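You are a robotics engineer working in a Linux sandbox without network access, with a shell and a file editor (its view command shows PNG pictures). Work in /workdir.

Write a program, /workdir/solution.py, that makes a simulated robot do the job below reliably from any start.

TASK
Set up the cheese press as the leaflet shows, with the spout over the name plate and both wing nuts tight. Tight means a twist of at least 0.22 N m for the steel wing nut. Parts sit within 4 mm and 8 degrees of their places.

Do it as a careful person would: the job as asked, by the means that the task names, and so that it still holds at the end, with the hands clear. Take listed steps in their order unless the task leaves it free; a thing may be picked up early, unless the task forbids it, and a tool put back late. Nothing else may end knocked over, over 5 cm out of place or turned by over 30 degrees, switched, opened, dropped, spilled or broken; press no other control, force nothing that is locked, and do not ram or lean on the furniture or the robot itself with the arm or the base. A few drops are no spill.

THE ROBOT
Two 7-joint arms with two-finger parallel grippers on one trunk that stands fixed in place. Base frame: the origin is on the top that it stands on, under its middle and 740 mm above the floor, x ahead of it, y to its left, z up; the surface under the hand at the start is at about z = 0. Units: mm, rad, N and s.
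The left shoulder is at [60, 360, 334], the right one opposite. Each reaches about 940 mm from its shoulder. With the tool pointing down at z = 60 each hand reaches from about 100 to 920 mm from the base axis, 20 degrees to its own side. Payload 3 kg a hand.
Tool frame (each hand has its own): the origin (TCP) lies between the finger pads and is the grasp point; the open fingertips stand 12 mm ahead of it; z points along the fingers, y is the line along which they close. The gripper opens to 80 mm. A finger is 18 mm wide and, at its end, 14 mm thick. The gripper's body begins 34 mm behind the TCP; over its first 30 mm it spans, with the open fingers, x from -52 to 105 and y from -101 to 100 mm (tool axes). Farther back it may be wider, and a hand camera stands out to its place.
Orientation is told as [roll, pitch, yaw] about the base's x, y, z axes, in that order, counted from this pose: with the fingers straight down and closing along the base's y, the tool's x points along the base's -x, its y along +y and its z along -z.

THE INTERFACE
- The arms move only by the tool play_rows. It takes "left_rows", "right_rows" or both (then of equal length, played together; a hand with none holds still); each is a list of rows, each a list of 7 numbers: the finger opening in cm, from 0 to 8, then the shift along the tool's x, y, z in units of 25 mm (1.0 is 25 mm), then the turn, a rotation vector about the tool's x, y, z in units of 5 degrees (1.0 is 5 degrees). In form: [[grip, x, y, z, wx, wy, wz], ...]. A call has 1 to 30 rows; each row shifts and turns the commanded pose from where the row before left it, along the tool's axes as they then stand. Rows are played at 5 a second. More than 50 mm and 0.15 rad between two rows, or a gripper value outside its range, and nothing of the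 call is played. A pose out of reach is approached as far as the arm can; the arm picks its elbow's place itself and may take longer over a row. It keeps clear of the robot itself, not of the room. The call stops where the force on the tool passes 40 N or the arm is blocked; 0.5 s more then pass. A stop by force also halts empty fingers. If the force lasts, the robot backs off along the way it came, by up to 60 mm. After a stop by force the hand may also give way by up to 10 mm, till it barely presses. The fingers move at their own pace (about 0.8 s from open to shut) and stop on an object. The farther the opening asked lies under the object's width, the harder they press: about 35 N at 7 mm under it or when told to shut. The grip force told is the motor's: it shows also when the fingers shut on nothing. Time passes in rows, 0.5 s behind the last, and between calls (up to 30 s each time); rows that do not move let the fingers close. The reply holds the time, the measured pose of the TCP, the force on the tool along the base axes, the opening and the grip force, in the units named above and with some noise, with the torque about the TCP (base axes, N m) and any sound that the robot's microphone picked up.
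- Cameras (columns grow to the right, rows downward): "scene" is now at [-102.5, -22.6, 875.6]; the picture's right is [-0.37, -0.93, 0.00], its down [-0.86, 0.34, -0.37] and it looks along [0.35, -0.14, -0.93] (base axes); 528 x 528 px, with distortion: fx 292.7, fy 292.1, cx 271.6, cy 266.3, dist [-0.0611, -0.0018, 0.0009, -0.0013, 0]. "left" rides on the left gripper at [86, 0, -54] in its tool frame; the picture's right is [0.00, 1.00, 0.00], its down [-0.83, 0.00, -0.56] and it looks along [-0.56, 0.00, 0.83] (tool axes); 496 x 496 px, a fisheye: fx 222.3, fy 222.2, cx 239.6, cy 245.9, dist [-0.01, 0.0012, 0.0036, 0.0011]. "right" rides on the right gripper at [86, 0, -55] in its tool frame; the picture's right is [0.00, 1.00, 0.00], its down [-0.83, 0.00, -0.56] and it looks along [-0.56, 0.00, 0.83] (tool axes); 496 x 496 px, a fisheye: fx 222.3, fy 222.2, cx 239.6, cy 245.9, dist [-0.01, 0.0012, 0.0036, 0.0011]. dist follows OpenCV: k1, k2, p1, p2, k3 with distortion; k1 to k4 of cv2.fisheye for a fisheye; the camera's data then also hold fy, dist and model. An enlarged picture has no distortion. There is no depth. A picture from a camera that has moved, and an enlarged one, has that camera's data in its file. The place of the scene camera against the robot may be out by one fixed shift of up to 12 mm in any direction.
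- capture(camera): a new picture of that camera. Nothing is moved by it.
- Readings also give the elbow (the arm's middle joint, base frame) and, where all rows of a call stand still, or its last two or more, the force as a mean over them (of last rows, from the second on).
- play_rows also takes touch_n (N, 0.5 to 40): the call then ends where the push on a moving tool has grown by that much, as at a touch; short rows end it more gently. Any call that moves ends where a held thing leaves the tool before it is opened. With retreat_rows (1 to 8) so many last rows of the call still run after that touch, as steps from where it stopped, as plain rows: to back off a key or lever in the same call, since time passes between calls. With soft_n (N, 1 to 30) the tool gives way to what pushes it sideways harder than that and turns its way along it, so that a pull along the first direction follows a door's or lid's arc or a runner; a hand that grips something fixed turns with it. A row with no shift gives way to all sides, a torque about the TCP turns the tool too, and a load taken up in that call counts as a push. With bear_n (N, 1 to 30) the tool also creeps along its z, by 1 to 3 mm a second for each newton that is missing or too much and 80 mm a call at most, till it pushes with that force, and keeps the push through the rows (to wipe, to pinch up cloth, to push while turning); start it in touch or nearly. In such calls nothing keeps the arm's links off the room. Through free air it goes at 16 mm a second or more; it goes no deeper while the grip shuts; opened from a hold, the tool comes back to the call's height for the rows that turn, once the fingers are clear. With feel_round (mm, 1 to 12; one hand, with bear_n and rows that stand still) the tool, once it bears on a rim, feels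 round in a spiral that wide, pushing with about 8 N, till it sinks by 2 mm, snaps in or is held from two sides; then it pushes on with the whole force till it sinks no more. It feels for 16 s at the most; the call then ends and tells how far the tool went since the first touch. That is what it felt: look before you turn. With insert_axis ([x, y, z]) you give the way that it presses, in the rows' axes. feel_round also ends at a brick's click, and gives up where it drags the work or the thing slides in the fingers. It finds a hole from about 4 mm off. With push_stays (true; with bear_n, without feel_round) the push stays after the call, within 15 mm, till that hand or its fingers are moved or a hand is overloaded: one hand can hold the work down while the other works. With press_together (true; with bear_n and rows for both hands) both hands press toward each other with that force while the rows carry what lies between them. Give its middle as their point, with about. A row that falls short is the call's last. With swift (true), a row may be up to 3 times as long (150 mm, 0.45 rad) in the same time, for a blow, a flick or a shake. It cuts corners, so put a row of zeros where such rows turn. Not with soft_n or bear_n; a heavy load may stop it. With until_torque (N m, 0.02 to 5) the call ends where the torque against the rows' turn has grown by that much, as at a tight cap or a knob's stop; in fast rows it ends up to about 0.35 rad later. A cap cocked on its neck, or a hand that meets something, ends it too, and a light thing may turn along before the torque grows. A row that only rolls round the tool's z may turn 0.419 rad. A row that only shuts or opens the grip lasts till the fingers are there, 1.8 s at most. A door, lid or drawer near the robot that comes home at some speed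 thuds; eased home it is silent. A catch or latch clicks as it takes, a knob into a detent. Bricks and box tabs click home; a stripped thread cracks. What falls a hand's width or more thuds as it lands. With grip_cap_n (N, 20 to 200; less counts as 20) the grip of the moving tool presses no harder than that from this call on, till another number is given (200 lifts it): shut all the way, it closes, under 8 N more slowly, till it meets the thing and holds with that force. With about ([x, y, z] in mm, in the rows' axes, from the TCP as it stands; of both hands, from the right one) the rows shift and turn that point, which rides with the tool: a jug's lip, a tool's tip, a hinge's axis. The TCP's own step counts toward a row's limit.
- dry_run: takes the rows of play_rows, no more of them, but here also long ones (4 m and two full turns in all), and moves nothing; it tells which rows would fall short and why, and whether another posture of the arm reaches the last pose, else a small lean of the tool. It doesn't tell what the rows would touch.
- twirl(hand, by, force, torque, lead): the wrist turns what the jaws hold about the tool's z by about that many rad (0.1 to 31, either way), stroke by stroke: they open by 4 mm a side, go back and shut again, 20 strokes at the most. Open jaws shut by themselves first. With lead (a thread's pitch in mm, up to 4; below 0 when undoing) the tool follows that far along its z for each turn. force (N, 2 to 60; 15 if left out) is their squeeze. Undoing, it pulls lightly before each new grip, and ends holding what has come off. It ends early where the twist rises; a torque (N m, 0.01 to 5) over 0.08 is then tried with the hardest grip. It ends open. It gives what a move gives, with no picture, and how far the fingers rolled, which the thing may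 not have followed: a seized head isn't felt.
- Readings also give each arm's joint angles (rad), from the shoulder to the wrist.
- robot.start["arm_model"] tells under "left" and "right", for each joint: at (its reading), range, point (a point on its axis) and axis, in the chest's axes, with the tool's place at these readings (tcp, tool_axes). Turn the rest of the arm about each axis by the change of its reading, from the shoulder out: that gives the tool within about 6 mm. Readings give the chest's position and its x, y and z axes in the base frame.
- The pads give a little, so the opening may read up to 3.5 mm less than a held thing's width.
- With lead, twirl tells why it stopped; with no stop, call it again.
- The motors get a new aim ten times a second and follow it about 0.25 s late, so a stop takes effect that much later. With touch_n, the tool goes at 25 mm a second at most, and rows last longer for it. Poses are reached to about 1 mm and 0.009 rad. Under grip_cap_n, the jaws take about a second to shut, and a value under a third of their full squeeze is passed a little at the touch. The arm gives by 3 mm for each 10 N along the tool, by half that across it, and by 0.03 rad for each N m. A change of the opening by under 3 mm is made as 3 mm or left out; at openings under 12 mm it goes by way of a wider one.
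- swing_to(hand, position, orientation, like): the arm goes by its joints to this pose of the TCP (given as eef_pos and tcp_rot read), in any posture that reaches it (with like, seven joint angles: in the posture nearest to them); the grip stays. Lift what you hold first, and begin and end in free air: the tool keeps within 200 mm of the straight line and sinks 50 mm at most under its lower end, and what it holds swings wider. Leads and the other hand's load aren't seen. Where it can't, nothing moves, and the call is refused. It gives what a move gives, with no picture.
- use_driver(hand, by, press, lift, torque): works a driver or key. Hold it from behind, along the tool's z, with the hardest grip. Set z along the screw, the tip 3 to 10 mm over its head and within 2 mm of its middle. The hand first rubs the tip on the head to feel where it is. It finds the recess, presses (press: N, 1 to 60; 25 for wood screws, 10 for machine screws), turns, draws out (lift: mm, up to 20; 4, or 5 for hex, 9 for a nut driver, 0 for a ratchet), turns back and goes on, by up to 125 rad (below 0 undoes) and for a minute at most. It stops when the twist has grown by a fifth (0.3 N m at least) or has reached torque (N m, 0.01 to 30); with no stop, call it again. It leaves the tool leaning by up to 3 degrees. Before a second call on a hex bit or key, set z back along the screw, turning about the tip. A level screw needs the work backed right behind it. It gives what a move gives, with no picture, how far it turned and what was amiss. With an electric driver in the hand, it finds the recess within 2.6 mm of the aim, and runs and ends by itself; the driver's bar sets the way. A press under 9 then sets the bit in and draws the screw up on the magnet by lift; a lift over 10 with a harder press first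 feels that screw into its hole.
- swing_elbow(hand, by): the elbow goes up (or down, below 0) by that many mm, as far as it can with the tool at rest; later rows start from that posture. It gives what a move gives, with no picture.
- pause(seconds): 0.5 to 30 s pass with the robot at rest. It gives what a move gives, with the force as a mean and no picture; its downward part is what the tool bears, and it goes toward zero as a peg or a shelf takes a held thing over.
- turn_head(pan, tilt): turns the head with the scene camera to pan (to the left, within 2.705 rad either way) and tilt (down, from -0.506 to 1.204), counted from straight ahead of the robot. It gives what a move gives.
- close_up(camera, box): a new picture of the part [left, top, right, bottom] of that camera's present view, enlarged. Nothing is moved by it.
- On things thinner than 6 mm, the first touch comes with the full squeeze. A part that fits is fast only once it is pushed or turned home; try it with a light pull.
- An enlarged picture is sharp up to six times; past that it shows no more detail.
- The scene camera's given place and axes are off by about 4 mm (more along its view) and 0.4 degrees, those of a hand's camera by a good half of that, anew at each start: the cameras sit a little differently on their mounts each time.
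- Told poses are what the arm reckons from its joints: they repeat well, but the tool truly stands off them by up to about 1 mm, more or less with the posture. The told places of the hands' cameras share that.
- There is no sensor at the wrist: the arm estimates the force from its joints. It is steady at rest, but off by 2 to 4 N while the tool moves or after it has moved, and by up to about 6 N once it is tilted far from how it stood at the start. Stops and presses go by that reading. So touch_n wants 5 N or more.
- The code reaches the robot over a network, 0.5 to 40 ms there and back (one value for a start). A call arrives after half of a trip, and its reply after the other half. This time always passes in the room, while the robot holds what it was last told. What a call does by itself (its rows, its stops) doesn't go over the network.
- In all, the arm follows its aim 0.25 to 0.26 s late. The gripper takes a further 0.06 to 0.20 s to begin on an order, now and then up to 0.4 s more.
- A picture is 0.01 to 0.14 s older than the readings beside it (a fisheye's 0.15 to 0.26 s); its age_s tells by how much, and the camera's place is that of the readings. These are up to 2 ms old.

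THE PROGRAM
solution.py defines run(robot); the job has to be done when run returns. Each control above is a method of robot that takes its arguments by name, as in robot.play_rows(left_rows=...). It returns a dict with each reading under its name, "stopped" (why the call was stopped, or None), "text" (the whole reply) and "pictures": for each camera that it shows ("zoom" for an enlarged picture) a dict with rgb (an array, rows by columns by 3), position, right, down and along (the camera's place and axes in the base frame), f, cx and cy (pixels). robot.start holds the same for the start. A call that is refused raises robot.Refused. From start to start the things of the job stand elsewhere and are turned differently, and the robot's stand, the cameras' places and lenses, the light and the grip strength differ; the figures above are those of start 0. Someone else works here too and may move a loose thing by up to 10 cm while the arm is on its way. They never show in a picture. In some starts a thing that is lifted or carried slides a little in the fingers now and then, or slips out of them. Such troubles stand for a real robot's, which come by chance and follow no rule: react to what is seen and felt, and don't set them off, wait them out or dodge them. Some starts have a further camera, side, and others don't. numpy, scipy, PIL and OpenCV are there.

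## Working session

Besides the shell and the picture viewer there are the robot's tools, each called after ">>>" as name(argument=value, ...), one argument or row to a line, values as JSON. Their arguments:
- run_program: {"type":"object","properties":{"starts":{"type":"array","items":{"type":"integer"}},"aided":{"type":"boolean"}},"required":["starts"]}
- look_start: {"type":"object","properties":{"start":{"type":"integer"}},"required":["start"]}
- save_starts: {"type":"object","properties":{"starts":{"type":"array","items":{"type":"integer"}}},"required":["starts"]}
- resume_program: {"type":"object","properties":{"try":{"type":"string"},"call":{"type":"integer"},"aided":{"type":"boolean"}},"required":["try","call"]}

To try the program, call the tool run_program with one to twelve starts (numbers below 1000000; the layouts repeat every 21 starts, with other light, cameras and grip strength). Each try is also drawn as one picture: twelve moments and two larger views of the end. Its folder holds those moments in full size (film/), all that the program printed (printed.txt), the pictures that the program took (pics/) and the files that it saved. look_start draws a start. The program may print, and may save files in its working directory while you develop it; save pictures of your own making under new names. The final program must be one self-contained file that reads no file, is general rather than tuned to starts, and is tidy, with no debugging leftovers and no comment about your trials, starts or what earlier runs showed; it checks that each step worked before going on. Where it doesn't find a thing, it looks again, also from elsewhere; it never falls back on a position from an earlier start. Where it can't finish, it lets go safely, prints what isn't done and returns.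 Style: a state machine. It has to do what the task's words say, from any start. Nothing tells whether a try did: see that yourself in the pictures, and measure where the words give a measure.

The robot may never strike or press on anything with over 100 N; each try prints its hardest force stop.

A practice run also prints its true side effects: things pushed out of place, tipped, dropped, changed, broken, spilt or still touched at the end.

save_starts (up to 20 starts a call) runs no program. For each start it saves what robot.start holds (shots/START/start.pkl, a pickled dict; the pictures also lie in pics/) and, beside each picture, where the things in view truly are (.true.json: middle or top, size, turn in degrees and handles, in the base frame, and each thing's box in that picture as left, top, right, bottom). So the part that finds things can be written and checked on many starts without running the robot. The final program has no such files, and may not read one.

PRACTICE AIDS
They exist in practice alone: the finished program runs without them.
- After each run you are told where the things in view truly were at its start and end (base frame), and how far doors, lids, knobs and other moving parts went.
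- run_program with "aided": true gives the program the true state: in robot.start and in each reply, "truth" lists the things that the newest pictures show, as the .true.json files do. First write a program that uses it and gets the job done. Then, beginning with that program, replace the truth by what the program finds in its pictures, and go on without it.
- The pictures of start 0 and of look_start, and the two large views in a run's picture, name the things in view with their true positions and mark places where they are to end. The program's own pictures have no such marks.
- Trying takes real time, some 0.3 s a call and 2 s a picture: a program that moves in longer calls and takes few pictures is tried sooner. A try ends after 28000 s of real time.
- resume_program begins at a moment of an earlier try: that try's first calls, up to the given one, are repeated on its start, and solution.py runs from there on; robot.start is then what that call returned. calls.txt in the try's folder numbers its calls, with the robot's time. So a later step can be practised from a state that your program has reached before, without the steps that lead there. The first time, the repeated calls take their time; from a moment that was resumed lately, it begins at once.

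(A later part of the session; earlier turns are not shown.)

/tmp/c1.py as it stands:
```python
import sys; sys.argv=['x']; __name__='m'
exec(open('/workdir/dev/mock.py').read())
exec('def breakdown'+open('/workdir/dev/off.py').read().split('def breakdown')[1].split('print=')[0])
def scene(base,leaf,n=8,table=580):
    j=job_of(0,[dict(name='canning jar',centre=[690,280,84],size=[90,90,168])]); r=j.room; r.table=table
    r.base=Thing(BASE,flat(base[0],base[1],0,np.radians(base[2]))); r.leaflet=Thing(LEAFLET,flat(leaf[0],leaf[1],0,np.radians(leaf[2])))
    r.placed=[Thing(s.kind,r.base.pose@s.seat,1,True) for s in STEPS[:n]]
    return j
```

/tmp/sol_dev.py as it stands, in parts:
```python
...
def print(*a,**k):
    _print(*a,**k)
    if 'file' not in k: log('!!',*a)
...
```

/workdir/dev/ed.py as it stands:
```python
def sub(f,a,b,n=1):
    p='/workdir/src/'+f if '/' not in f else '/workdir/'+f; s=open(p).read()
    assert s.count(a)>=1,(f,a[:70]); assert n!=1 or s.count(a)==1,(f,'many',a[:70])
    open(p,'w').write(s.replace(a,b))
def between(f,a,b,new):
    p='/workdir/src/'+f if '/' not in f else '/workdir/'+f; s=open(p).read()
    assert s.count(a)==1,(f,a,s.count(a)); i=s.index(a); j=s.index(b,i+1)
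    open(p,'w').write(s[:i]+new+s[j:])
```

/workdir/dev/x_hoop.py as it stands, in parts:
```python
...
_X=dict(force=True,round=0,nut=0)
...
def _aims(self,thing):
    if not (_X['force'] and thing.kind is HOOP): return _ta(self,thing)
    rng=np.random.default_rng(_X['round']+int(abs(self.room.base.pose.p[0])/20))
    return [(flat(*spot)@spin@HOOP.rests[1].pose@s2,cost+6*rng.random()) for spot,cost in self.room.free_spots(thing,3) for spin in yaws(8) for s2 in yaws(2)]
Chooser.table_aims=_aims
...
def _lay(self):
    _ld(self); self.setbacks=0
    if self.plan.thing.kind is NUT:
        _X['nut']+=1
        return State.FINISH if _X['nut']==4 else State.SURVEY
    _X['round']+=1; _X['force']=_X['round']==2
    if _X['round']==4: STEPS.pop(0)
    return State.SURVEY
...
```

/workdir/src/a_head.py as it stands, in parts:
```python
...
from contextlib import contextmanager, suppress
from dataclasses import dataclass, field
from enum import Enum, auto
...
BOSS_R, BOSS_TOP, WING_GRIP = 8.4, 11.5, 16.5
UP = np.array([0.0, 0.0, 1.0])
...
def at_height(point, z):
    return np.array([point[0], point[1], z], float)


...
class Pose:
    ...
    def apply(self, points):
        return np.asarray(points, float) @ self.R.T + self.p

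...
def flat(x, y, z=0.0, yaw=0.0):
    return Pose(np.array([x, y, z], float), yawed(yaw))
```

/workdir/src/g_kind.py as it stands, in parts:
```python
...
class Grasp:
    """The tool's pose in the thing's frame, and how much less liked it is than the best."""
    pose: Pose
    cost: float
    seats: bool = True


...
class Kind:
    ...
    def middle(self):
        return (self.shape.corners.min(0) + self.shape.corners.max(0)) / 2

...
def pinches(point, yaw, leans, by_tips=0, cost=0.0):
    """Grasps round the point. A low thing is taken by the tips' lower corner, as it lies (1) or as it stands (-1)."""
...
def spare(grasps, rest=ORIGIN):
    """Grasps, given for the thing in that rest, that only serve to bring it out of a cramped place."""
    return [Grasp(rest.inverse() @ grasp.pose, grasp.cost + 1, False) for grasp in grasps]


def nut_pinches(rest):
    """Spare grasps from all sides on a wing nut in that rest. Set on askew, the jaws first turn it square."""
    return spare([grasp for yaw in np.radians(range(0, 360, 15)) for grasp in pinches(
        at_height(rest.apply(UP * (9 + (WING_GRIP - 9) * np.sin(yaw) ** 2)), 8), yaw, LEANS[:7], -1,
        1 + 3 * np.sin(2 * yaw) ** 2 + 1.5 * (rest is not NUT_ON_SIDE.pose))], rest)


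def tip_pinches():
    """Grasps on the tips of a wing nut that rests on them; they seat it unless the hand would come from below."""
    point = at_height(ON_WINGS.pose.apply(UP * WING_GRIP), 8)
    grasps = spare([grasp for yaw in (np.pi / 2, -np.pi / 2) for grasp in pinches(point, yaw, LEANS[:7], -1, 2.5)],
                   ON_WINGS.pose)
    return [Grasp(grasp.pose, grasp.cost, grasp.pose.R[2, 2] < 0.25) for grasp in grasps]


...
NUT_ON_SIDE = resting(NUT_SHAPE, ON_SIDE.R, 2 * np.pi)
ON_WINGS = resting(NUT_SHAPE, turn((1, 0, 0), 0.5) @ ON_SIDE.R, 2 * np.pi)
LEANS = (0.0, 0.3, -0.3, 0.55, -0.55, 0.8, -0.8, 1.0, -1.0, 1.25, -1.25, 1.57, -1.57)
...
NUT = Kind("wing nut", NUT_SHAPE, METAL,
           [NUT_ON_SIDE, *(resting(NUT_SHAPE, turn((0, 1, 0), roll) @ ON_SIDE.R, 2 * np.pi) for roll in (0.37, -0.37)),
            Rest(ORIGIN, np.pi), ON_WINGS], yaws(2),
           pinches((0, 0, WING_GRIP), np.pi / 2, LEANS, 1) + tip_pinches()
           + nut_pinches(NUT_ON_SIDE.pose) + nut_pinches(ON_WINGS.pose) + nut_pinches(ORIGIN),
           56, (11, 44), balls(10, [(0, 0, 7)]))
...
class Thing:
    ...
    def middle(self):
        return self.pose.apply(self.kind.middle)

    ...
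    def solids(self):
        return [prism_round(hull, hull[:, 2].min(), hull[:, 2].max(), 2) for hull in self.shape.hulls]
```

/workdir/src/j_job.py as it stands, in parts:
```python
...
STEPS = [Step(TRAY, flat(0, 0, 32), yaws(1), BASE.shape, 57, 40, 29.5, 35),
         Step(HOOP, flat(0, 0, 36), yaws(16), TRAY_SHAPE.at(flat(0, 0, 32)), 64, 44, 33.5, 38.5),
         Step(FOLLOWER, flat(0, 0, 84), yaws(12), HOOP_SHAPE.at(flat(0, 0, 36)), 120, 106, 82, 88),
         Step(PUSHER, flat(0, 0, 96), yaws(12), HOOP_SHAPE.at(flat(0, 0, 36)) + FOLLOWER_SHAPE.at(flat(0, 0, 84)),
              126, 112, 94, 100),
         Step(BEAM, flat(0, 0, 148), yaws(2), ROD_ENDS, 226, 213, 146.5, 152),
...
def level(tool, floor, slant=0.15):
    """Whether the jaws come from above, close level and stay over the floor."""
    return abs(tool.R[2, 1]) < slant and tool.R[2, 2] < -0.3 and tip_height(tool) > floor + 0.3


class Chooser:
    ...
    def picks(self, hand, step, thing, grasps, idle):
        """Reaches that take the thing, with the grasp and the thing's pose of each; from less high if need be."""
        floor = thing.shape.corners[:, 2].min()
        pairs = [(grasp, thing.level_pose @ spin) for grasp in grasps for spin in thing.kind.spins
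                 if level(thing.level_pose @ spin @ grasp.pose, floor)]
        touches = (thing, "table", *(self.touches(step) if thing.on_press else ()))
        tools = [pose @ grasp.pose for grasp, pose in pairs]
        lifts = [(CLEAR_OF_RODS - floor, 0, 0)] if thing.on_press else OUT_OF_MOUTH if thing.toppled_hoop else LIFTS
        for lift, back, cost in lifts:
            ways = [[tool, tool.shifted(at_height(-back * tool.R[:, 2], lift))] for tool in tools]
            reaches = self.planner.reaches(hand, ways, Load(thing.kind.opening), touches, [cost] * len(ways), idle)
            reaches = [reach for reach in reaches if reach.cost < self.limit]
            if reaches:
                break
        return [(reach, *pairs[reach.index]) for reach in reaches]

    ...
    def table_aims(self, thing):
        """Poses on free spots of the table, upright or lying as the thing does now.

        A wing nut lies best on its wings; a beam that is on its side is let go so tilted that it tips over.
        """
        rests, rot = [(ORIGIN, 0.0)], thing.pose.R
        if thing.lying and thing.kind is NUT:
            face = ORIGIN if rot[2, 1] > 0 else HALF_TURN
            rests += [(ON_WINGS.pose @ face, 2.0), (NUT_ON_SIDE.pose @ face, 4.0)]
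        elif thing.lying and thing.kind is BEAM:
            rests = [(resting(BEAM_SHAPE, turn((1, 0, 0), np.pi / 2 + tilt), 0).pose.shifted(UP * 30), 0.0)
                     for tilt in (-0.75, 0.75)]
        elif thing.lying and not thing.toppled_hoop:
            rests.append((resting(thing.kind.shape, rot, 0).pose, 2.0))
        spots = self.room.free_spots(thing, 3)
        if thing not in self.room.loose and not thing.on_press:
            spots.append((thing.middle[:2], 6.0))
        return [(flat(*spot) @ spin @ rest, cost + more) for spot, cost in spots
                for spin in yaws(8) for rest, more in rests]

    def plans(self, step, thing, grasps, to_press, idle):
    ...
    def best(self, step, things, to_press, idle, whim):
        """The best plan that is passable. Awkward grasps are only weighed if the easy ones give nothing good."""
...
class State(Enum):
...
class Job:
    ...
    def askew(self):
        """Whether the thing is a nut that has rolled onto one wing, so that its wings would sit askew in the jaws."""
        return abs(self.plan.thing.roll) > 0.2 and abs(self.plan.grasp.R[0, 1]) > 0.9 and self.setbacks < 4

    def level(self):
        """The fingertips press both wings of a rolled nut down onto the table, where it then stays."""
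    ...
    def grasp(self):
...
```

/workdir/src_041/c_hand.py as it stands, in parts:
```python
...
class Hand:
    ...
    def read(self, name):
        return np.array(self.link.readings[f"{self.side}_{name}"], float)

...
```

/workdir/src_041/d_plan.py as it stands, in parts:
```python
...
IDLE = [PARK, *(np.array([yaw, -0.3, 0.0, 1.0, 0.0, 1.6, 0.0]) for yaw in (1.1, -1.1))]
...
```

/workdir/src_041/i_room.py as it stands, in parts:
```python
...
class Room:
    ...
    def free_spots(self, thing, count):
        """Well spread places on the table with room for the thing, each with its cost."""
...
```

```bash
cd /workdir && cat src/d_plan.py; cat src/c_hand.py
```

```text
# ---------------------------------------------------------------------------------------------
# Planning: postures and ways that keep clear of the room
# ---------------------------------------------------------------------------------------------
PARK = np.array([0.0, -0.28, 0.0, 1.57, 0.0, 2.2, 0.0])
# Postures of the idle arm: parked, or raised with its shoulder turned out of the way.
IDLE = [PARK, *(np.array([yaw, -0.3, 0.0, 1.0, 0.0, 1.6, 0.0]) for yaw in (1.1, -1.1))]
LEAST_CLEARANCE = 3.0
# The mast with its foot, bracket and head, and the feet of the arms with the room that the robot keeps round them.
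ROBOT_SOLIDS = [prism(0, 0, 0, 96, 56), prism(-22, 0, 64, 118, 14, (86, 18)), prism(-90, 0, 784, 1000, 106),
                *(prism(-0.22 * (z - 90), 0, z, z + 60, 27) for z in range(100, 400, 60)),
                prism(-130, 0, 400, 800, 31, (50, 0)),
                *(solid for y in (-360, 360) for solid in (
                    prism(-8, y, 0, 26, 14, (77, 83)), prism(-20, y, 0, 138, 34, (55, 50)),
                    prism(60, y, 0, 180, 97), prism(60, y, 48, 150, 101)))]


@dataclass
class Reach:
    """A posture from which one of the asked ways can be played as straight rows."""
    hand: Hand
    index: int
    entry: np.ndarray
    idle: np.ndarray
    cost: float

    def cost_from(self, q):
        return self.cost + joint_distance(self.entry, q)


def joint_distance(a, b):
    """The cost of going from one posture to another; rolling the forearm over costs most."""
    change = np.abs(a - b)
    return 0.08 * change.sum(-1) + 1.5 * np.maximum(0, change[..., 4] - 1.5)


class Planner:
    """The leeway is how far a way may cut into the room that the robot is thought to keep round itself."""

    def __init__(self, hands):
        self.hands = hands
        self.solids = {}
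        self.shunned = []
        self.leeway = 0.0
        self.random = np.random.default_rng(0)

    def other(self, hand):
        return next(h for h in self.hands if h is not hand)

    def clearance(self, hand, q, load, touches=(), other=PARK):
        """The least room round the arm in each posture. Fingers and load may meet the things in touches."""
        fingers = np.vstack([FINGER_BALLS + (0, load.gap / 2, 0, 0)] * 2)
        fingers[len(FINGER_BALLS):, 1] *= -1
        carried = np.vstack([HAND_BALLS, fingers, load.balls])
        centres = hand.chain.balls(q, carried)
        radii = np.r_[LINK_BALLS[:, 4], carried[:, 3]]
        links, body = len(LINK_BALLS), len(LINK_BALLS) + len(HAND_BALLS)
        joint = LINK_BALLS[:, 0]
        margin = np.r_[np.where(joint < 5, 12.0, 5.0), np.zeros(len(carried))]

        firm = [solid for name, solids in self.solids.items() if name not in touches for solid in solids]
        room = prism_distance(centres, firm)
        room[:, :body] = np.minimum(room[:, :body], prism_distance(
            centres[:, :body], [solid for name in touches for solid in self.solids.get(name, ())]))
        above = slice(0, body if "table" in touches else None)
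        room[:, above] = np.minimum(room[:, above], centres[:, above, 2])

        wrist, trunk, forearm = links - 8, int((joint < 2).sum()), int((joint < 5).sum())
        room[:, trunk:] = np.minimum(room[:, trunk:], prism_distance(centres[:, trunk:], ROBOT_SOLIDS) + self.leeway)
        least = (room - radii - margin).min(1)

        def apart(own, others, their_radii):
            a, b = centres[:, own].astype(np.float32), others.astype(np.float32)
            square = (a * a).sum(2)[:, :, None] + (b * b).sum(2)[:, None] - 2 * a @ b.transpose(0, 2, 1)
            return (np.sqrt(np.maximum(square, 0)) - their_radii.astype(np.float32)).min(2) - radii[own]

        mate = self.other(hand).chain.balls(other[None], WHOLE_HAND)
        to_mate = apart(slice(None), mate, np.r_[LINK_BALLS[:, 4], WHOLE_HAND[:, 3]]) - margin
        return np.min([least, to_mate.min(1) - 16,
                       apart(slice(wrist, None), centres[:, :trunk], radii[:trunk]).min(1) - 13,
                       apart(slice(links, None), centres[:, trunk:forearm], radii[trunk:forearm]).min(1) + 5], 0)

    def reaches(self, hand, ways, load, touches=(), costs=None, idle=PARK):
        """Ranks postures for the ways. Each way lists poses from its innermost one out to its entry."""
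        if not ways:
            return []
        chain = hand.chain
        p = np.array([[pose.p for pose in way] for way in ways])
        rot = np.array([[pose.R for pose in way] for way in ways])
        q, index = chain.guesses(p[:, 0], rot[:, 0])
        q, good = chain.solve(q, p[index, 0], rot[index, 0], 14)
        good &= chain.slack(q) > 0.04
        q, index = q[good], index[good]
        if len(q):
            good = self.clearance(hand, q, load, touches, idle) > LEAST_CLEARANCE
            q, index = q[good], index[good]
        path = q[:, None]
        for leg in range(1, p.shape[1]):
            if not len(path):
                break
            length = np.linalg.norm(p[:, leg] - p[:, leg - 1], axis=1).max() / 30
            angle = np.linalg.norm(turn_between(rot[0, leg - 1], rot[0, leg])) / 0.2
            more, good = chain.follow(path[:, -1], p[index, leg], rot[index, leg], int(max(length, angle)) + 1)
            good &= chain.slack(more).min(1) > 0.04
            path, index = np.concatenate([path, more[:, 1:]], 1)[good], index[good]
        if not len(path):
            return []
        room = self.clearance(hand, path.reshape(-1, 7), load, touches, idle).reshape(len(path), -1).min(1)
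        key, entry = path[:, 0], path[:, -1]
        cost = (np.maximum(0, 28 - room) ** 2 / 120 + 25 * np.maximum(0, 0.35 - chain.slack(path).min(1)) ** 2
                + 0.35 * key[:, 2] ** 2 + 0.2 * key[:, 4] ** 2)
        for pose in (pose for own, pose in self.shunned if own is hand):
            away = (((p - pose.p) / 90) ** 2).sum(2) + 12 * ((rot - pose.R) ** 2).sum((2, 3))
            cost += 12 * np.exp(-away.min(1))[index]
        if costs is not None:
            cost += np.asarray(costs)[index]
        return [Reach(hand, index[k], entry[k], idle, cost[k]) for k in np.argsort(cost) if room[k] > LEAST_CLEARANCE]

    def route(self, hand, start, goal, load, other=PARK):
        """Postures that lead from the start to the goal by straight moves of the joints, or None."""
        chain, ends = hand.chain, np.array([start, goal])
        end_p, end_rot = chain.tool(ends)
        end_room = self.clearance(hand, ends, load, other=other) - 2
        if end_room[1] < -5:
            return None
        steepest = np.cos(min(np.pi, np.arccos(np.clip(-end_rot[:, 2, 2].max(), -1, 1)) + load.tilt))

        def free(q, room):
            p, rot = chain.tool(q)
            need = (end_room + room ** 2 / 2700 * np.linalg.norm(p[:, None] - end_p, axis=2)).min(1)
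            clear = self.clearance(hand, q, load, other=other) >= np.minimum(need, room)
            return clear & (-rot[:, 2, 2] >= steepest) & (p[:, 2] > end_p[:, 2].min() - 25)

        def free_legs(starts, stops, room):
            starts, stops = np.broadcast_arrays(np.atleast_2d(starts), np.atleast_2d(stops))
            good = np.ones(len(starts), bool)
            for step in (0.3, 0.03):
                legs = [np.linspace(a, b, int(np.abs(b - a).max() / step) + 2)
                        for a, b in zip(starts[good], stops[good])]
                if legs:
                    firsts = np.cumsum([0] + [len(leg) for leg in legs[:-1]])
                    good[good] = np.logical_and.reduceat(free(np.vstack(legs), room), firsts)
            return good

        def length(a, b):
            return np.linalg.norm((a - b) * (1, 1, 1, 1, 0.5, 0.5, 0.2), axis=-1)

        rises = np.tile([60.0, 140, 220, 300, 380], 2)[:, None] * UP
        lifted = chain.follow(ends.repeat(5, 0), end_p.repeat(5, 0) + rises, end_rot.repeat(5, 0), 6)[0][:, -1]
        for room, count, spread in ((20, 12, 0.15), (18, 70, 0.3), (10, 140, 0.5), (5, 240, 0.7)):
            if free_legs(*ends, room)[0]:
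                return list(ends)
            first, last = lifted[self.random.integers(0, 5, count)], lifted[self.random.integers(5, 10, count)]
            vias = first + (last - first) * self.random.random((count, 1)) + self.random.normal(0, spread, (count, 7))
            if len(load.balls):
                p, rot = chain.tool(vias)
                vias = chain.solve(vias, p, np.array([tool_down(heading(-r[:, 0])) for r in rot]), 3)[0]
            vias = np.vstack([lifted, np.clip(vias, chain.low + 0.1, chain.high - 0.1)])
            vias = vias[free(vias, room)]
            if not len(vias):
                continue
            near, far = free_legs(ends[0], vias, room), free_legs(vias, goal, room)
            pairs = np.array([(a, b) for a in np.flatnonzero(near) for b in np.flatnonzero(far)], int).reshape(-1, 2)
            a, b = vias[pairs[:, 0]], vias[pairs[:, 1]]
            order = np.argsort(length(ends[0], a) + length(a, b) + length(b, goal) + 0.5 * (pairs[:, 0] != pairs[:, 1]))
            for batch in np.array_split(order[:160], 8):
                for k in batch[free_legs(a[batch], b[batch], room)]:
                    return [ends[0], a[k], b[k], goal]
        return None

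    def leg(self, hand, goal, halvings=3):
        """Swings along a checked leg, and tells whether the arm kept to it.

        The robot picks a way of its own for a swing that bows, sinks or tips a load much, so such legs go in halves.
        """
        p, rot = hand.chain.tool(np.linspace(hand.q, goal, 13))
        bow = np.linalg.norm(p - np.linspace(p[0], p[-1], 13), axis=1).max()
        sink = min(p[0, 2], p[-1, 2]) - p[:, 2].min()
        tips = len(hand.load.balls) and (rot[:, 2] @ rot[0, 2]).min() < np.cos(0.3)
        if not halvings or (bow < 130 and sink < 30 and not tips):
            try:
                hand.swing(goal)
                return np.abs(hand.q - goal).max() < 0.35
            except Refusal:
                if not halvings:
                    hand.move(hand.chain.pose(goal))
                    return np.abs(hand.q - goal).max() < 0.35
        return self.leg(hand, (hand.q + goal) / 2, halvings - 1) and self.leg(hand, goal, halvings - 1)

    def travel(self, hand, goal):
        """Takes the arm to the posture, planning anew where it strays."""
        for _ in range(3):
            way = self.route(hand, hand.q, goal, hand.load, self.other(hand).q)
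            if way is None:
                break
            if all(self.leg(hand, b) for a, b in zip(way, way[1:]) if np.abs(a - b).max() > 0.01):
                return
            if np.abs(hand.q - goal).max() < 0.7 and hand.pose.apart(hand.chain.pose(goal))[0] < 5:
                return
        raise Refusal(f"no free way for the {hand.side} arm")

    def enter(self, reaches, near=None):
        """Takes an arm to the entry of the best reach that it can get to, with the other arm out of the way."""
        for reach in sorted(reaches, key=lambda r: r.cost_from(r.hand.q if near is None else near))[:5]:
            try:
                self.send_off(self.other(reach.hand), reach.idle)
                self.travel(reach.hand, reach.entry)
                return reach
            except Refusal:
                continue
        raise Refusal("no arm can get there")

    def allows(self, hand, goal, touches):
        """Whether straight rows from where the arm stands get to the goal, and keep clear."""
        path, there = hand.chain.follow(hand.q[None], goal.p[None], goal.R[None], 5)
        return (there[0] and hand.chain.slack(path).min() > 0.02
                and self.clearance(hand, path[0], hand.load, touches, self.other(hand).q).min() > LEAST_CLEARANCE)

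    def headroom(self, hand):
        """How far the hand should go straight up to get clear of all round it."""
        rises = np.arange(0, 281, 20.0)
        goals = hand.pose.p + rises[:, None] * UP
        path = hand.chain.follow(hand.q[None], goals[-1:], hand.pose.R[None], len(rises) - 1)[0][0]
        room = self.clearance(hand, path, hand.load, other=self.other(hand).q)
        bulk = self.clearance(hand, path, hand.load, list(self.solids.keys() - {"room"}), self.other(hand).q)
        there = (np.linalg.norm(hand.chain.tool(path)[0] - goals, axis=1) < 2) & (bulk > min(bulk[0] - 2, 3))
        there = np.logical_and.accumulate(there)
        return rises[(np.minimum(room, 25) + 0.2 * np.minimum(rises, 80) - 0.01 * rises - 1e3 * ~there).argmax()]

    def park(self, hand, posture=PARK):
        if np.abs(hand.q - posture).max() > 0.1:
            self.travel(hand, posture)

    def send_off(self, hand, posture=PARK):
        """Parks the arm; the other one gives way first if it has to."""
        try:
            self.park(hand, posture)
        except Refusal:
            self.park(self.other(hand))
            self.park(hand, posture)


# ---------------------------------------------------------------------------------------------
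# Talking to the robot
# ---------------------------------------------------------------------------------------------
class Link:
    """Calls the robot and keeps its newest readings."""

    def __init__(self, robot):
        self.robot = robot
        self.readings = robot.start

    def call(self, name, **arguments):
        try:
            reply = getattr(self.robot, name)(**arguments)
        except self.robot.Refused as refusal:
            raise Refusal(f"{name} was refused: {refusal}") from None
        if "left_eef_pos" in reply:
            self.readings = reply
        return reply


@dataclass
class Load:
    """What the planner needs of a hand: its gap, balls round what it holds, and how far that may be tipped."""
    gap: float
    balls: np.ndarray = field(default_factory=lambda: np.zeros((0, 4)))
    tilt: float = np.pi


class Hand:
    """One arm with its gripper."""

    def __init__(self, link, side):
        self.link, self.side = link, side
        self.chain = Chain(side, link.readings["arm_model"][side]["range"])
        self.opening = 80.0
        self.load = Load(self.opening)
        self.aim = self.pose

    def read(self, name):
        return np.array(self.link.readings[f"{self.side}_{name}"], float)

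    @property
    def pose(self):
        return Pose(self.read("eef_pos"), Rotation.from_euler("xyz", self.read("tcp_rot")).as_matrix() @ TOOL_DOWN)

    @property
    def q(self):
        return self.read("joint angles")

    @property
    def gap(self):
        return float(self.read("finger_gap"))

    @property
    def squeeze(self):
        return float(self.read("grasp_force"))

    def row(self, shift=(0, 0, 0), spin=(0, 0, 0)):
        return [self.opening / 10, *(float(s) / 25 for s in shift), *(float(np.degrees(s)) / 5 for s in spin)]

    def play(self, rows, **options):
        """Plays the rows, and keeps track of the commanded pose from which the next ones count; tells of a stop."""
        for first in range(0, len(rows), 30):
            batch = rows[first:first + 30]
            reply = self.link.call("play_rows", **{f"{self.side}_rows": batch}, **options)
            if reply["stopped"]:
                self.aim = self.pose
                return reply["stopped"]
            if "out of reach" in reply["text"]:
                self.aim = self.pose
                raise Hindered(self, "it fell short of its aim")
            for row in batch:
                self.aim = self.aim @ Pose(np.array(row[1:4]) * 25, turn(row[4:], np.radians(5)))
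        return None

    def rows_to(self, goal, step, swivel=0.13):
        """Rows along the straight way to the goal; fast ones begin and end at half the pace."""
        shift, spin = goal.p - self.aim.p, turn_between(self.aim.R, goal.R)
        count = int(np.ceil(max(np.linalg.norm(shift) / step, np.linalg.norm(spin) / swivel, 1)))
        parts = np.array([0.5] + [1.0] * (count - 1) + [0.5] if count > 1 and step > 6 else [1.0] * count) / count
        rows, rot = [], self.aim.R
        for part in parts:
            rows.append(self.row(rot.T @ shift * part, spin * part))
            rot = rot @ turn(spin, part)
        return rows

    def move(self, goal, step=30.0):
        """Goes straight to the goal through free air."""
        if stop := self.play(self.rows_to(goal, step)):
            raise Hindered(self, stop)

    def settle(self, goal, within=0.5, step=25.0):
        """Goes to the goal and takes out what is left over."""
        self.move(goal, step)
        for _ in range(2):
            off, twist = goal.p - self.pose.p, turn_between(self.pose.R, goal.R)
            if np.linalg.norm(off) < within and np.linalg.norm(twist) < 0.016 * within:
                break
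            self.move(self.aim @ Pose(self.aim.R.T @ off * 0.8, turn(twist, 0.6)))

    def rise(self, z, step=25.0):
        if z > self.aim.p[2] + 1:
            self.move(self.at_height(z), step)

    def feel_down(self, goal, step=4.0, force=6.0):
        """Lowers the tool to the goal or till it touches; a touch counts once it is felt twice at one place."""
        for attempt in range(4):
            before = self.pose.p[2]
            stop = self.play(self.rows_to(goal, step), touch_n=force)
            if stop and "left the tool" in stop:
                raise Hindered(self, stop)
            if not stop or self.pose.p[2] < goal.p[2] + 1 or (attempt and before - self.pose.p[2] < 3):
                return
            self.move(self.aim.shifted(UP * 1.5))

    def at_height(self, z):
        """The commanded pose, raised or lowered."""
        return Pose(at_height(self.aim.p, z), self.aim.R)

    def roll(self, angle, pace, **options):
        """Rolls the tool about its z, clockwise seen from behind it; tells why it stopped, if it did."""
        count = int(abs(angle) / pace) + 1
        return self.play([self.row(spin=(0, 0, angle / count))] * count, **options)

    def jaws(self, opening):
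        self.opening = float(np.clip(opening, 0, 80))
        self.play([self.row()])
        self.load = Load(self.gap)

    def swing(self, q):
        goal = self.chain.pose(q)
        angles = Rotation.from_matrix(goal.R @ TOOL_DOWN).as_euler("xyz")
        reply = self.link.call("swing_to", hand=self.side, position=goal.p.tolist(), orientation=angles.tolist(),
                               like=q.tolist())
        self.aim = self.pose if reply["stopped"] else goal
        if reply["stopped"]:
            raise Hindered(self, reply["stopped"])
```

```bash
cd /workdir && cat > /tmp/c7.py <<'EOF'
exec(open('/tmp/c1.py').read())
j=scene((284,-100,6),(602,-322,-82))
for name,pose in (('wings',flat(170,-247,0,np.radians(74))@ON_WINGS.pose),('wings2',flat(170,-247,0,np.radians(254))@ON_WINGS.pose),('flat',flat(170,-247,0,np.radians(74))@NUT.rests[0].pose)):
    nut=Thing(NUT,pose); j.room.loose=[nut]; j.planner.solids=j.room.solids()
    for lee in (0,14):
        j.planner.leeway=lee
        for k,idle in enumerate(IDLE[:1]):
            for h in j.hands:
                P=j.chooser.picks(h,STEPS[-1],nut,NUT.grasps,idle)
                seen={}
                for r,g,_ in P: seen.setdefault(g,r.cost)
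                for g,c in list(seen.items())[:12]: print(name,lee,h.side,'reach %.1f grasp %.1f'%(c,g.cost),'axis',g.pose.R[:,1].round(2))
EOF
python3 /tmp/c7.py 2>&1 | tail -50; sed -n 1,400p runs/042_start8/log.txt | awk '/=forced/{f=1} f' | head -40 | cut -c1-200
```

```text
wings 0 right reach 9.5 grasp 6.5 axis [-0.71  0.34  0.62]
wings 0 right reach 9.7 grasp 3.5 axis [-0.    0.48  0.88]
wings 0 right reach 9.7 grasp 5.8 axis [-0.5   0.42  0.76]
wings 0 right reach 10.2 grasp 4.3 axis [-0.26  0.46  0.85]
wings 14 right reach 5.9 grasp 5.8 axis [-0.5   0.42  0.76]
wings 14 right reach 6.0 grasp 4.3 axis [-0.26  0.46  0.85]
wings 14 right reach 6.6 grasp 3.5 axis [-0.    0.48  0.88]
wings 14 right reach 7.3 grasp 6.5 axis [-0.71  0.34  0.62]
wings 14 right reach 8.0 grasp 5.2 axis [-0.26 -0.46 -0.85]
wings 14 right reach 8.1 grasp 4.2 axis [0.26 0.46 0.85]
wings 14 right reach 9.9 grasp 4.2 axis [-0.26 -0.46 -0.85]
wings2 0 right reach 9.5 grasp 3.5 axis [ 0.   -0.48 -0.88]
wings2 0 right reach 10.2 grasp 4.2 axis [ 0.26 -0.46 -0.85]
wings2 14 right reach 6.0 grasp 4.2 axis [ 0.26 -0.46 -0.85]
wings2 14 right reach 6.1 grasp 5.8 axis [ 0.5  -0.42 -0.76]
wings2 14 right reach 6.6 grasp 3.5 axis [ 0.   -0.48 -0.88]
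wings2 14 right reach 6.6 grasp 6.5 axis [ 0.71 -0.34 -0.62]
wings2 14 right reach 8.0 grasp 5.2 axis [0.26 0.46 0.85]
wings2 14 right reach 8.1 grasp 4.2 axis [-0.26 -0.46 -0.85]
wings2 14 right reach 9.4 grasp 5.8 axis [ 0.87 -0.24 -0.44]
wings2 14 right reach 10.0 grasp 4.2 axis [0.26 0.46 0.85]
flat 0 right reach 9.8 grasp 5.0 axis [-0.71 -0.    0.71]
flat 0 right reach 10.1 grasp 2.0 axis [-0. -0.  1.]
flat 0 right reach 10.1 grasp 4.2 axis [-0.5  -0.    0.87]
flat 14 right reach 6.0 grasp 4.2 axis [-0.5  -0.    0.87]
flat 14 right reach 6.2 grasp 2.8 axis [-0.26 -0.    0.97]
flat 14 right reach 6.8 grasp 2.0 axis [-0. -0.  1.]
flat 14 right reach 7.1 grasp 5.0 axis [-0.71 -0.    0.71]
flat 14 right reach 8.1 grasp 2.8 axis [ 0.26 -0.    0.97]
flat 14 right reach 8.2 grasp 3.6 axis [-0.26  0.   -0.97]
=forced grasp cost 5.5 closing axis [-0.97  0.12  0.23]
=plan wing nut right cost 10.6 (0.1 4.1) RELAY grasp [-0.  8. 11.] lean 1.78 [-0.99  0.13  0.45  2.68  0.53  0.23  1.15] [-0.32 -0.02  0.53  2.77  0.35  0.65 -2.72]
   cpu choose 1.6
STATE approach call 240 t233 placed 0 setbacks 0
  #241 swing r t243.3 p[553.6, -454.2, 338.4] r[0.114, 0.23, -0.944] F[1.0, 1.7, 0.5] T[-0.02, 0.19, -0.05] g80.0/0   qerr 0.09 [-0.41 -0.08  0.14  2.13  0.26  1.21  0.58]
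  #242 swing r t245.3 p[424.4, -590.2, 106.5] r[0.125, 0.184, -2.199] F[2.2, 3.1, 0.2] T[-0.34, 0.37, -0.22] g80.0/0   qerr 0.06 [-0.93  0.12  0.39  2.68  0.55  0.24  1.13]
  #243 play_ r t246.3 p[424.5, -590.1, 106.4] r[0.125, 0.184, -2.199] F[2.1, 3.1, 0.2] T[-0.34, 0.36, -0.22] g56.0/0    
  #245 pic 107 {'camera': 'right'}
  #246 pic 108 {'camera': 'right', 'box': [186, 202, 264, 280]}
   locate m0.82 n96 moved [ 0.4 -3.   0. ] 1.3deg
=refit wing nut True m0.82 n96 at [ 425.  -592.8    8.4] err [-1.  -0.8 -0.6] yaw 131/131.0 tilt 90/90
  #247 play_ r t248.1 p[424.8, -593.0, 106.4] r[0.126, 0.183, -2.173] F[1.7, 2.6, 0.4] T[-0.32, 0.42, -0.24] g56.0/0    
  #248 play_ r t251.2 p[425.4, -593.3, 42.7] r[0.126, 0.183, -2.175] F[1.5, 0.8, 1.6] T[-0.05, 0.32, -0.13] g56.0/0 {'touch_n': 8}   
  #250 pic 109 {'camera': 'right'}
  #251 pic 110 {'camera': 'right', 'box': [185, 239, 277, 331]}
   locate m0.82 n94 moved [ 0.  -0.1  0. ] 0.5deg
=refit wing nut True m0.83 n94 at [ 425.  -592.8    8.4] err [-1.  -0.8 -0.6] yaw 131/131.0 tilt 90/90
   cpu approach 0.3
STATE grasp call 251 t252 placed 0 setbacks 0
  #252 play_ r t253.0 p[425.2, -593.1, 42.4] r[0.125, 0.183, -2.166] F[1.5, 1.1, 1.6] T[-0.06, 0.36, -0.11] g56.0/0    
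  #253 play_ r t253.8 p[425.2, -593.1, 42.5] r[0.125, 0.183, -2.166] F[1.5, 1.0, 1.6] T[-0.07, 0.35, -0.1] g56.0/0    
  #254 play_ r t255.4 p[424.8, -593.0, 19.2] r[0.125, 0.183, -2.166] F[1.6, 1.4, 0.9] T[-0.21, 0.28, -0.13] g56.0/0 {'touch_n': 6.0}   
```

```bash
cd /workdir && awk '/=forced/{f=1} f' runs/042_start8/log.txt | sed -n 20,36p | cut -c1-220;  awk '/=forced/{f=1} f' runs/042_start8/log.txt | grep -E '=found wing|=refit' | head -12 | cut -c1-160
```

```text
  #252 play_ r t253.0 p[425.2, -593.1, 42.4] r[0.125, 0.183, -2.166] F[1.5, 1.1, 1.6] T[-0.06, 0.36, -0.11] g56.0/0    
  #253 play_ r t253.8 p[425.2, -593.1, 42.5] r[0.125, 0.183, -2.166] F[1.5, 1.0, 1.6] T[-0.07, 0.35, -0.1] g56.0/0    
  #254 play_ r t255.4 p[424.8, -593.0, 19.2] r[0.125, 0.183, -2.166] F[1.6, 1.4, 0.9] T[-0.21, 0.28, -0.13] g56.0/0 {'touch_n': 6.0}   
  #255 play_ r t256.5 p[424.8, -593.1, 19.0] r[0.125, 0.183, -2.166] F[1.8, 1.1, 1.5] T[-0.2, 0.31, -0.15] g56.0/0 {'touch_n': 6.0} ["stopped in row 3 (right hand): the force on the tool changed by as much as was asked; 
  #256 play_ r t257.2 p[424.6, -592.8, 20.1] r[0.125, 0.183, -2.166] F[2.0, 1.1, 1.2] T[-0.2, 0.39, -0.11] g56.0/0    
  #257 play_ r t258.8 p[424.6, -592.9, 18.9] r[0.123, 0.183, -2.166] F[2.0, 0.7, 0.6] T[-0.16, 0.37, -0.16] g56.0/0 {'touch_n': 6.0} ["stopped in row 5 (right hand): the force on the tool changed by as much as was asked;
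  #258 play_ r t260.4 p[424.5, -593.0, 18.8] r[0.123, 0.183, -2.166] F[2.2, 0.6, 0.7] T[-0.15, 0.35, -0.16] g17.2/44    
  #260 pic 111 {'camera': 'right'}
  #261 pic 112 {'camera': 'right', 'box': [184, 260, 291, 366]}
  #262 play_ r t263.5 p[424.4, -592.5, 108.5] r[0.123, 0.183, -2.166] F[2.5, 1.8, 0.5] T[-0.16, 0.31, -0.11] g17.2/44    
   cpu grasp 0.3
STATE carry call 262 t264 placed 0 setbacks 0
  #264 pic 113 {'camera': 'right'}
   cpu carry 0.0
!! carry: the wing nut has slipped out
STATE recover call 264 t264 placed 0 setbacks 1
  #266 play_ r t268.4 p[424.5, -592.7, 108.4] r[0.123, 0.183, -2.166] F[2.6, 1.8, 0.8] T[-0.16, 0.32, -0.1] g56.2/0    
=refit wing nut True m0.82 n96 at [ 425.  -592.8    8.4] err [-1.  -0.8 -0.6] yaw 131/131.0 tilt 90/90
=refit wing nut True m0.83 n94 at [ 425.  -592.8    8.4] err [-1.  -0.8 -0.6] yaw 131/131.0 tilt 90/90
=found wing nut 0.83 at [ 153.2 -243.4    8.4] err [-1.8  1.6 -0.6] yaw 99/98.0 tilt 90/90
=found wing nut 0.71 at [ 537.4 -756.7    8.4] err [-0.6  3.3  0.4] yaw -90/-95.0 tilt 90/90
=refit wing nut True m0.54 n96 at [ 538.5 -759.1    8.5] err [0.5 0.9 0.5] yaw -96/-95.0 tilt 90/90
=found wing nut 0.83 at [ 153.  -244.2    8.4] err [-2.   0.8 -0.6] yaw 97/98.0 tilt 90/90
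=found wing nut 0.81 at [ 536.2 -757.     8.5] err [-1.8  3.   0.5] yaw -94/-95.0 tilt 90/90
=refit wing nut True m0.73 n92 at [ 538.3 -759.4    8.5] err [0.3 0.6 0.5] yaw -96/-95.0 tilt 90/90
=found wing nut 0.80 at [ 535.8 -757.4    8.5] err [-2.2  2.6  0.5] yaw -94/-95.0 tilt 90/90
=found wing nut 0.80 at [ 152.6 -244.5    8.4] err [-2.4  0.5 -0.6] yaw 98/98.0 tilt 90/90
=refit wing nut True m0.84 n90 at [ 537.6 -759.9    8.5] err [-0.4  0.1  0.5] yaw -96/-95.0 tilt 90/90
=refit wing nut True m0.81 n86 at [ 537.4 -760.     8.5] err [-0.6 -0.   0.5] yaw -96/-95.0 tilt 90/90
```

```bash
cd /workdir && diff src_041/g_kind.py src/g_kind.py; diff src_041/j_job.py src/j_job.py; cat dev/ed.py
```

```text
113,116c113,117
< def lying_pinches():
<     """Grasps from above on a lying wing nut: along its boss, or across its wings."""
<     return [grasp for y, degrees in ((-9, (0, -18, 18)), (-WING_GRIP, (90, 76, 104))) for yaw in np.radians(degrees)
<             for grasp in pinches((0, y, 0), yaw, LEANS[:7], -1, 1)]
---
> def nut_pinches(rest):
>     """Spare grasps from all sides on a wing nut in that rest. Set on askew, the jaws first turn it square."""
>     return spare([grasp for yaw in np.radians(range(0, 360, 15)) for grasp in pinches(
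>         at_height(rest.apply(UP * (9 + (WING_GRIP - 9) * np.sin(yaw) ** 2)), 8), yaw, LEANS[:7], -1,
>         1 + 3 * np.sin(2 * yaw) ** 2 + 1.5 * (rest is not NUT_ON_SIDE.pose))], rest)
148a150
> NUT_ON_SIDE = resting(NUT_SHAPE, ON_SIDE.R, 2 * np.pi)
175,177c177,180
<            [resting(NUT_SHAPE, turn((0, 1, 0), roll) @ ON_SIDE.R, 2 * np.pi) for roll in (0, 0.37, -0.37)]
<            + [Rest(ORIGIN, np.pi), ON_WINGS], yaws(2),
<            pinches((0, 0, WING_GRIP), np.pi / 2, LEANS, 1) + spare(lying_pinches(), ON_SIDE) + tip_pinches(),
---
>            [NUT_ON_SIDE, *(resting(NUT_SHAPE, turn((0, 1, 0), roll) @ ON_SIDE.R, 2 * np.pi) for roll in (0.37, -0.37)),
>             Rest(ORIGIN, np.pi), ON_WINGS], yaws(2),
>            pinches((0, 0, WING_GRIP), np.pi / 2, LEANS, 1) + tip_pinches()
>            + nut_pinches(NUT_ON_SIDE.pose) + nut_pinches(ON_WINGS.pose) + nut_pinches(ORIGIN),
198a202,205
> 
>     @property
>     def toppled_hoop(self):
>         return self.kind is HOOP and self.lying
6c6
< LIFTS = [(HOVER, 0, 0), (50, 0, 2), (60, 35, 3)]
---
> LIFTS, OUT_OF_MOUTH = [(HOVER, 0, 0), (50, 0, 2), (60, 35, 3)], [(75, 120, 0)]
78c78
<     """Chooses the hand, the grasp and the postures with which a part is moved."""
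---
>     """Chooses the hand, the grasp and the postures with which a part is moved; no reach may cost over the limit."""
81a82
>         self.limit = np.inf
105c106,107
<         for lift, back, cost in [(CLEAR_OF_RODS - floor, 0, 0)] if thing.on_press else LIFTS:
---
>         lifts = [(CLEAR_OF_RODS - floor, 0, 0)] if thing.on_press else OUT_OF_MOUTH if thing.toppled_hoop else LIFTS
>         for lift, back, cost in lifts:
107a110
>             reaches = [reach for reach in reaches if reach.cost < self.limit]
123c126
<             rests += [(ON_WINGS.pose @ face, 2.0), (NUT.rests[0].pose @ face, 4.0)]
---
>             rests += [(ON_WINGS.pose @ face, 2.0), (NUT_ON_SIDE.pose @ face, 4.0)]
127c130
<         elif thing.lying:
---
>         elif thing.lying and not thing.toppled_hoop:
178c181
<         moves = [(step, things, True), (step, things, False)]
---
>         moves = [(step, [thing for thing in things if not thing.toppled_hoop], True), (step, things, False)]
183c186
<         for self.planner.leeway in (0.0, 6.0, 14.0):
---
>         for self.planner.leeway, self.limit in ((0.0, 11.0), (6.0, 11.0), (14.0, 11.0), (14.0, np.inf)):
309c312
<                 if isinstance(trouble, Hindered):
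---
>                 if isinstance(trouble, Hindered) and not trouble.by_slip:
511c514
<         hand.feel_down(tool.shifted(UP * 3))
---
>         hand.feel_down(plan.over(3))
519,520c522,524
<         fits = [refine(thing.kind.shape, self.swivelled(thing.pose, 2 * k), views, JUST_GRIPPED, 2.5)
<                 for k in (0, -1, 1, -2, 2, -3, 3)]
---
>         most = 20 if thing.kind is NUT and not plan.to_press else 6
>         fits = [refine(thing.kind.shape, self.swivelled(thing.pose, by), views, JUST_GRIPPED, 2.5)
>                 for by in range(-most, most + 1, 2)]
def sub(f,a,b,n=1):
    p='/workdir/src/'+f if '/' not in f else '/workdir/'+f; s=open(p).read()
    assert s.count(a)>=1,(f,a[:70]); assert n!=1 or s.count(a)==1,(f,'many',a[:70])
    open(p,'w').write(s.replace(a,b))
def between(f,a,b,new):
    p='/workdir/src/'+f if '/' not in f else '/workdir/'+f; s=open(p).read()
    assert s.count(a)==1,(f,a,s.count(a)); i=s.index(a); j=s.index(b,i+1)
    open(p,'w').write(s[:i]+new+s[j:])
```

```bash
cd /workdir && cat > /tmp/e1.py <<'EOF'
exec(open('/workdir/dev/ed.py').read())
sub('g_kind.py','''    """The tool's pose in the thing's frame, and how much less liked it is than the best."""
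    pose: Pose
    cost: float
    seats: bool = True
''','''    """The tool's pose in the thing's frame, and how much less liked it is than the best; some suit one rest alone."""
    pose: Pose
    cost: float
    seats: bool = True
    rest: Pose = None

    def suits(self, pose):
        return self.rest is None or self.rest.R[2] @ pose.R[2] > 0.96
''')
between('g_kind.py','def nut_pinches(rest):','def tip_pinches():','''def nut_pinches(rest):
    """Spare grasps on a wing nut in that rest, across its wings or its faces; the jaws square it if a little askew."""
    grasps = []
    for yaw in np.radians([square + off for square in range(0, 360, 90) for off in (0, -15, 15, -30, 30)]):
        point = at_height(rest.apply(UP * (9 + (WING_GRIP - 9) * np.sin(yaw) ** 2)), 8)
        grasps += pinches(point, yaw, LEANS[:7], -1, 1 + 5 * np.sin(2 * yaw) ** 2 + (rest is not NUT_ON_SIDE.pose))
    return [replace(grasp, rest=rest) for grasp in spare(grasps, rest)]


''')
sub('g_kind.py','''    return [Grasp(grasp.pose, grasp.cost, grasp.pose.R[2, 2] < 0.25) for grasp in grasps]''','''    return [replace(grasp, seats=grasp.pose.R[2, 2] < 0.25) for grasp in grasps]''')
sub('j_job.py','''                 if level(thing.level_pose @ spin @ grasp.pose, floor)]''','''                 if grasp.suits(thing.level_pose @ spin) and level(thing.level_pose @ spin @ grasp.pose, floor)]''')
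sub('j_job.py','''        spots = self.room.free_spots(thing, 3)
        if thing not in self.room.loose and not thing.on_press:
            spots.append((thing.middle[:2], 6.0))
        return [(flat(*spot) @ spin @ rest, cost + more) for spot, cost in spots
                for spin in yaws(8) for rest, more in rests]
''','''        spots, back = self.room.free_spots(thing, 3), []
        if thing not in self.room.loose and not thing.on_press:
            spots, back = [*spots, (thing.middle[:2], 6.0)], [(thing.pose, 20.0)]
        return back + [(flat(*spot) @ spin @ rest, cost + more) for spot, cost in spots
                       for spin in yaws(8) for rest, more in rests]
''')
sub('j_job.py','''        """Poses on free spots of the table, upright or lying as the thing does now.

''','''        """Poses on free spots of the table, upright or lying as the thing does now; a held one may also go back.

''')
EOF
python3 /tmp/e1.py; grep -n 'dataclass' src/a_head.py; sed -i 's/^from dataclasses import dataclass, field$/from dataclasses import dataclass, field, replace/' src/a_head.py; head -30 src/a_head.py
sed -i 's/for s2 in yaws(2)\]/for s2 in yaws(4)]/' dev/x_hoop.py
python3 - <<'EOF'
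s=open('/workdir/dev/x_hoop.py').read()
s=s.replace("if _X['round']==4: STEPS.pop(0)","if _X['round']==4: return State.FINISH")
open('/workdir/dev/x_hoop.py','w').write(s)
EOF
sh mk.sh aid.py x_hoop.py; python3 /tmp/c7.py | head -20; cat /tmp/c6.py
```

```text
6:from dataclasses import dataclass, field
89:@dataclass
"""Sets up the cheese press: tray, hoop, follower, pusher, beam, two springs and two wing nuts.

Units are mm, rad and N; poses are (position, rotation matrix) in the base frame.
"""
from contextlib import contextmanager, suppress
from dataclasses import dataclass, field, replace
from enum import Enum, auto

import cv2
import numpy as np
from scipy.spatial.transform import Rotation

# ---------------------------------------------------------------------------------------------
# Sizes of the parts
# ---------------------------------------------------------------------------------------------
BOARD_HALF, BOARD_TOP = (125.0, 85.0), 32.0
ROD_X, ROD_R, ROD_TOP = 88.0, 4.0, 220.0
PEGS, PEG_TOP = [(x, y, 0.0) for x in (-51, 51) for y in (-51, 51)], 44.0
TRAY_R, TRAY_TOP, TRAY_FLOOR, SPOUT_END = 66.0, 20.0, 4.0, 94.0
HOOP_R, HOOP_WALL, HOOP_TOP, CURD_TOP = 46.0, 3.0, 75.0, 48.0
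DISC_R, DISC_TOP, KNOB_R, KNOB_TOP = 41.4, 11.5, 11.7, 35.0
PUSHER_R, PUSHER_TOP = 20.8, 52.0
BEAM_HALF, BEAM_TOP, BEAM_HOLE_R = (110.0, 17.0), 22.0, 4.5
SPRING_R, SPRING_BORE_R, SPRING_TOP = 9.0, 4.7, 32.0
BOSS_R, BOSS_TOP, WING_GRIP = 8.4, 11.5, 16.5

UP = np.array([0.0, 0.0, 1.0])
TOOL_DOWN = np.diag([-1.0, 1.0, -1.0])


wings 0 right reach 9.7 grasp 3.0 axis [-0.    0.48  0.88]
wings 0 right reach 9.7 grasp 6.8 axis [-0.5   0.42  0.76]
wings 0 right reach 10.2 grasp 4.3 axis [-0.26  0.46  0.85]
wings 14 right reach 5.9 grasp 6.8 axis [-0.5   0.42  0.76]
wings 14 right reach 6.0 grasp 4.3 axis [-0.26  0.46  0.85]
wings 14 right reach 6.6 grasp 3.0 axis [-0.    0.48  0.88]
wings 14 right reach 8.0 grasp 5.2 axis [-0.26 -0.46 -0.85]
wings 14 right reach 8.1 grasp 4.2 axis [0.26 0.46 0.85]
wings 14 right reach 9.9 grasp 4.2 axis [-0.26 -0.46 -0.85]
wings2 0 right reach 9.5 grasp 3.0 axis [ 0.   -0.48 -0.88]
wings2 0 right reach 10.2 grasp 4.2 axis [ 0.26 -0.46 -0.85]
wings2 14 right reach 6.0 grasp 4.2 axis [ 0.26 -0.46 -0.85]
wings2 14 right reach 6.1 grasp 6.8 axis [ 0.5  -0.42 -0.76]
wings2 14 right reach 6.6 grasp 3.0 axis [ 0.   -0.48 -0.88]
wings2 14 right reach 8.0 grasp 5.2 axis [0.26 0.46 0.85]
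wings2 14 right reach 8.1 grasp 4.2 axis [-0.26 -0.46 -0.85]
wings2 14 right reach 9.4 grasp 6.8 axis [ 0.87 -0.24 -0.44]
wings2 14 right reach 10.0 grasp 4.2 axis [0.26 0.46 0.85]
flat 0 right reach 10.1 grasp 2.0 axis [-0. -0.  1.]
flat 0 right reach 10.1 grasp 5.8 axis [-0.5  -0.    0.87]
exec(open('/tmp/c1.py').read())
rng=np.random.default_rng(1)
j=scene((366,195,-93),(634,42,-91),1,880)
for k in range(10):
    xy=(430,4) if k==0 else (rng.uniform(200,480),rng.uniform(-400,0)); yaw=np.radians(-43) if k==0 else rng.uniform(0,6.3)
    hoop=Thing(HOOP,flat(*xy,0,yaw)@HOOP.rests[1].pose); j.room.loose=[hoop]; j.planner.solids=j.room.solids(); j.room.doubted=[]; t=time.time()
    try:
        p=j.chooser.choose(STEPS[1],0); tool=p.pick.hand.chain.pose(p.put.entry)
        print(np.round(xy),'%.0f'%np.degrees(yaw),p.pick.hand.side,'cost %.1f'%p.cost,p.to_press,'lean %.2f'%np.arccos(-p.grasp.R[2,2]),'lee',j.planner.leeway,'upright %.1f'%(tool@p.grasp.inverse()).R[2,2],'%.0fs'%(time.time()-t))
    except Trouble as e: print(np.round(xy),'%.0f'%np.degrees(yaw),'axis',hoop.pose.R[:,2],e,'%.0fs'%(time.time()-t))
```

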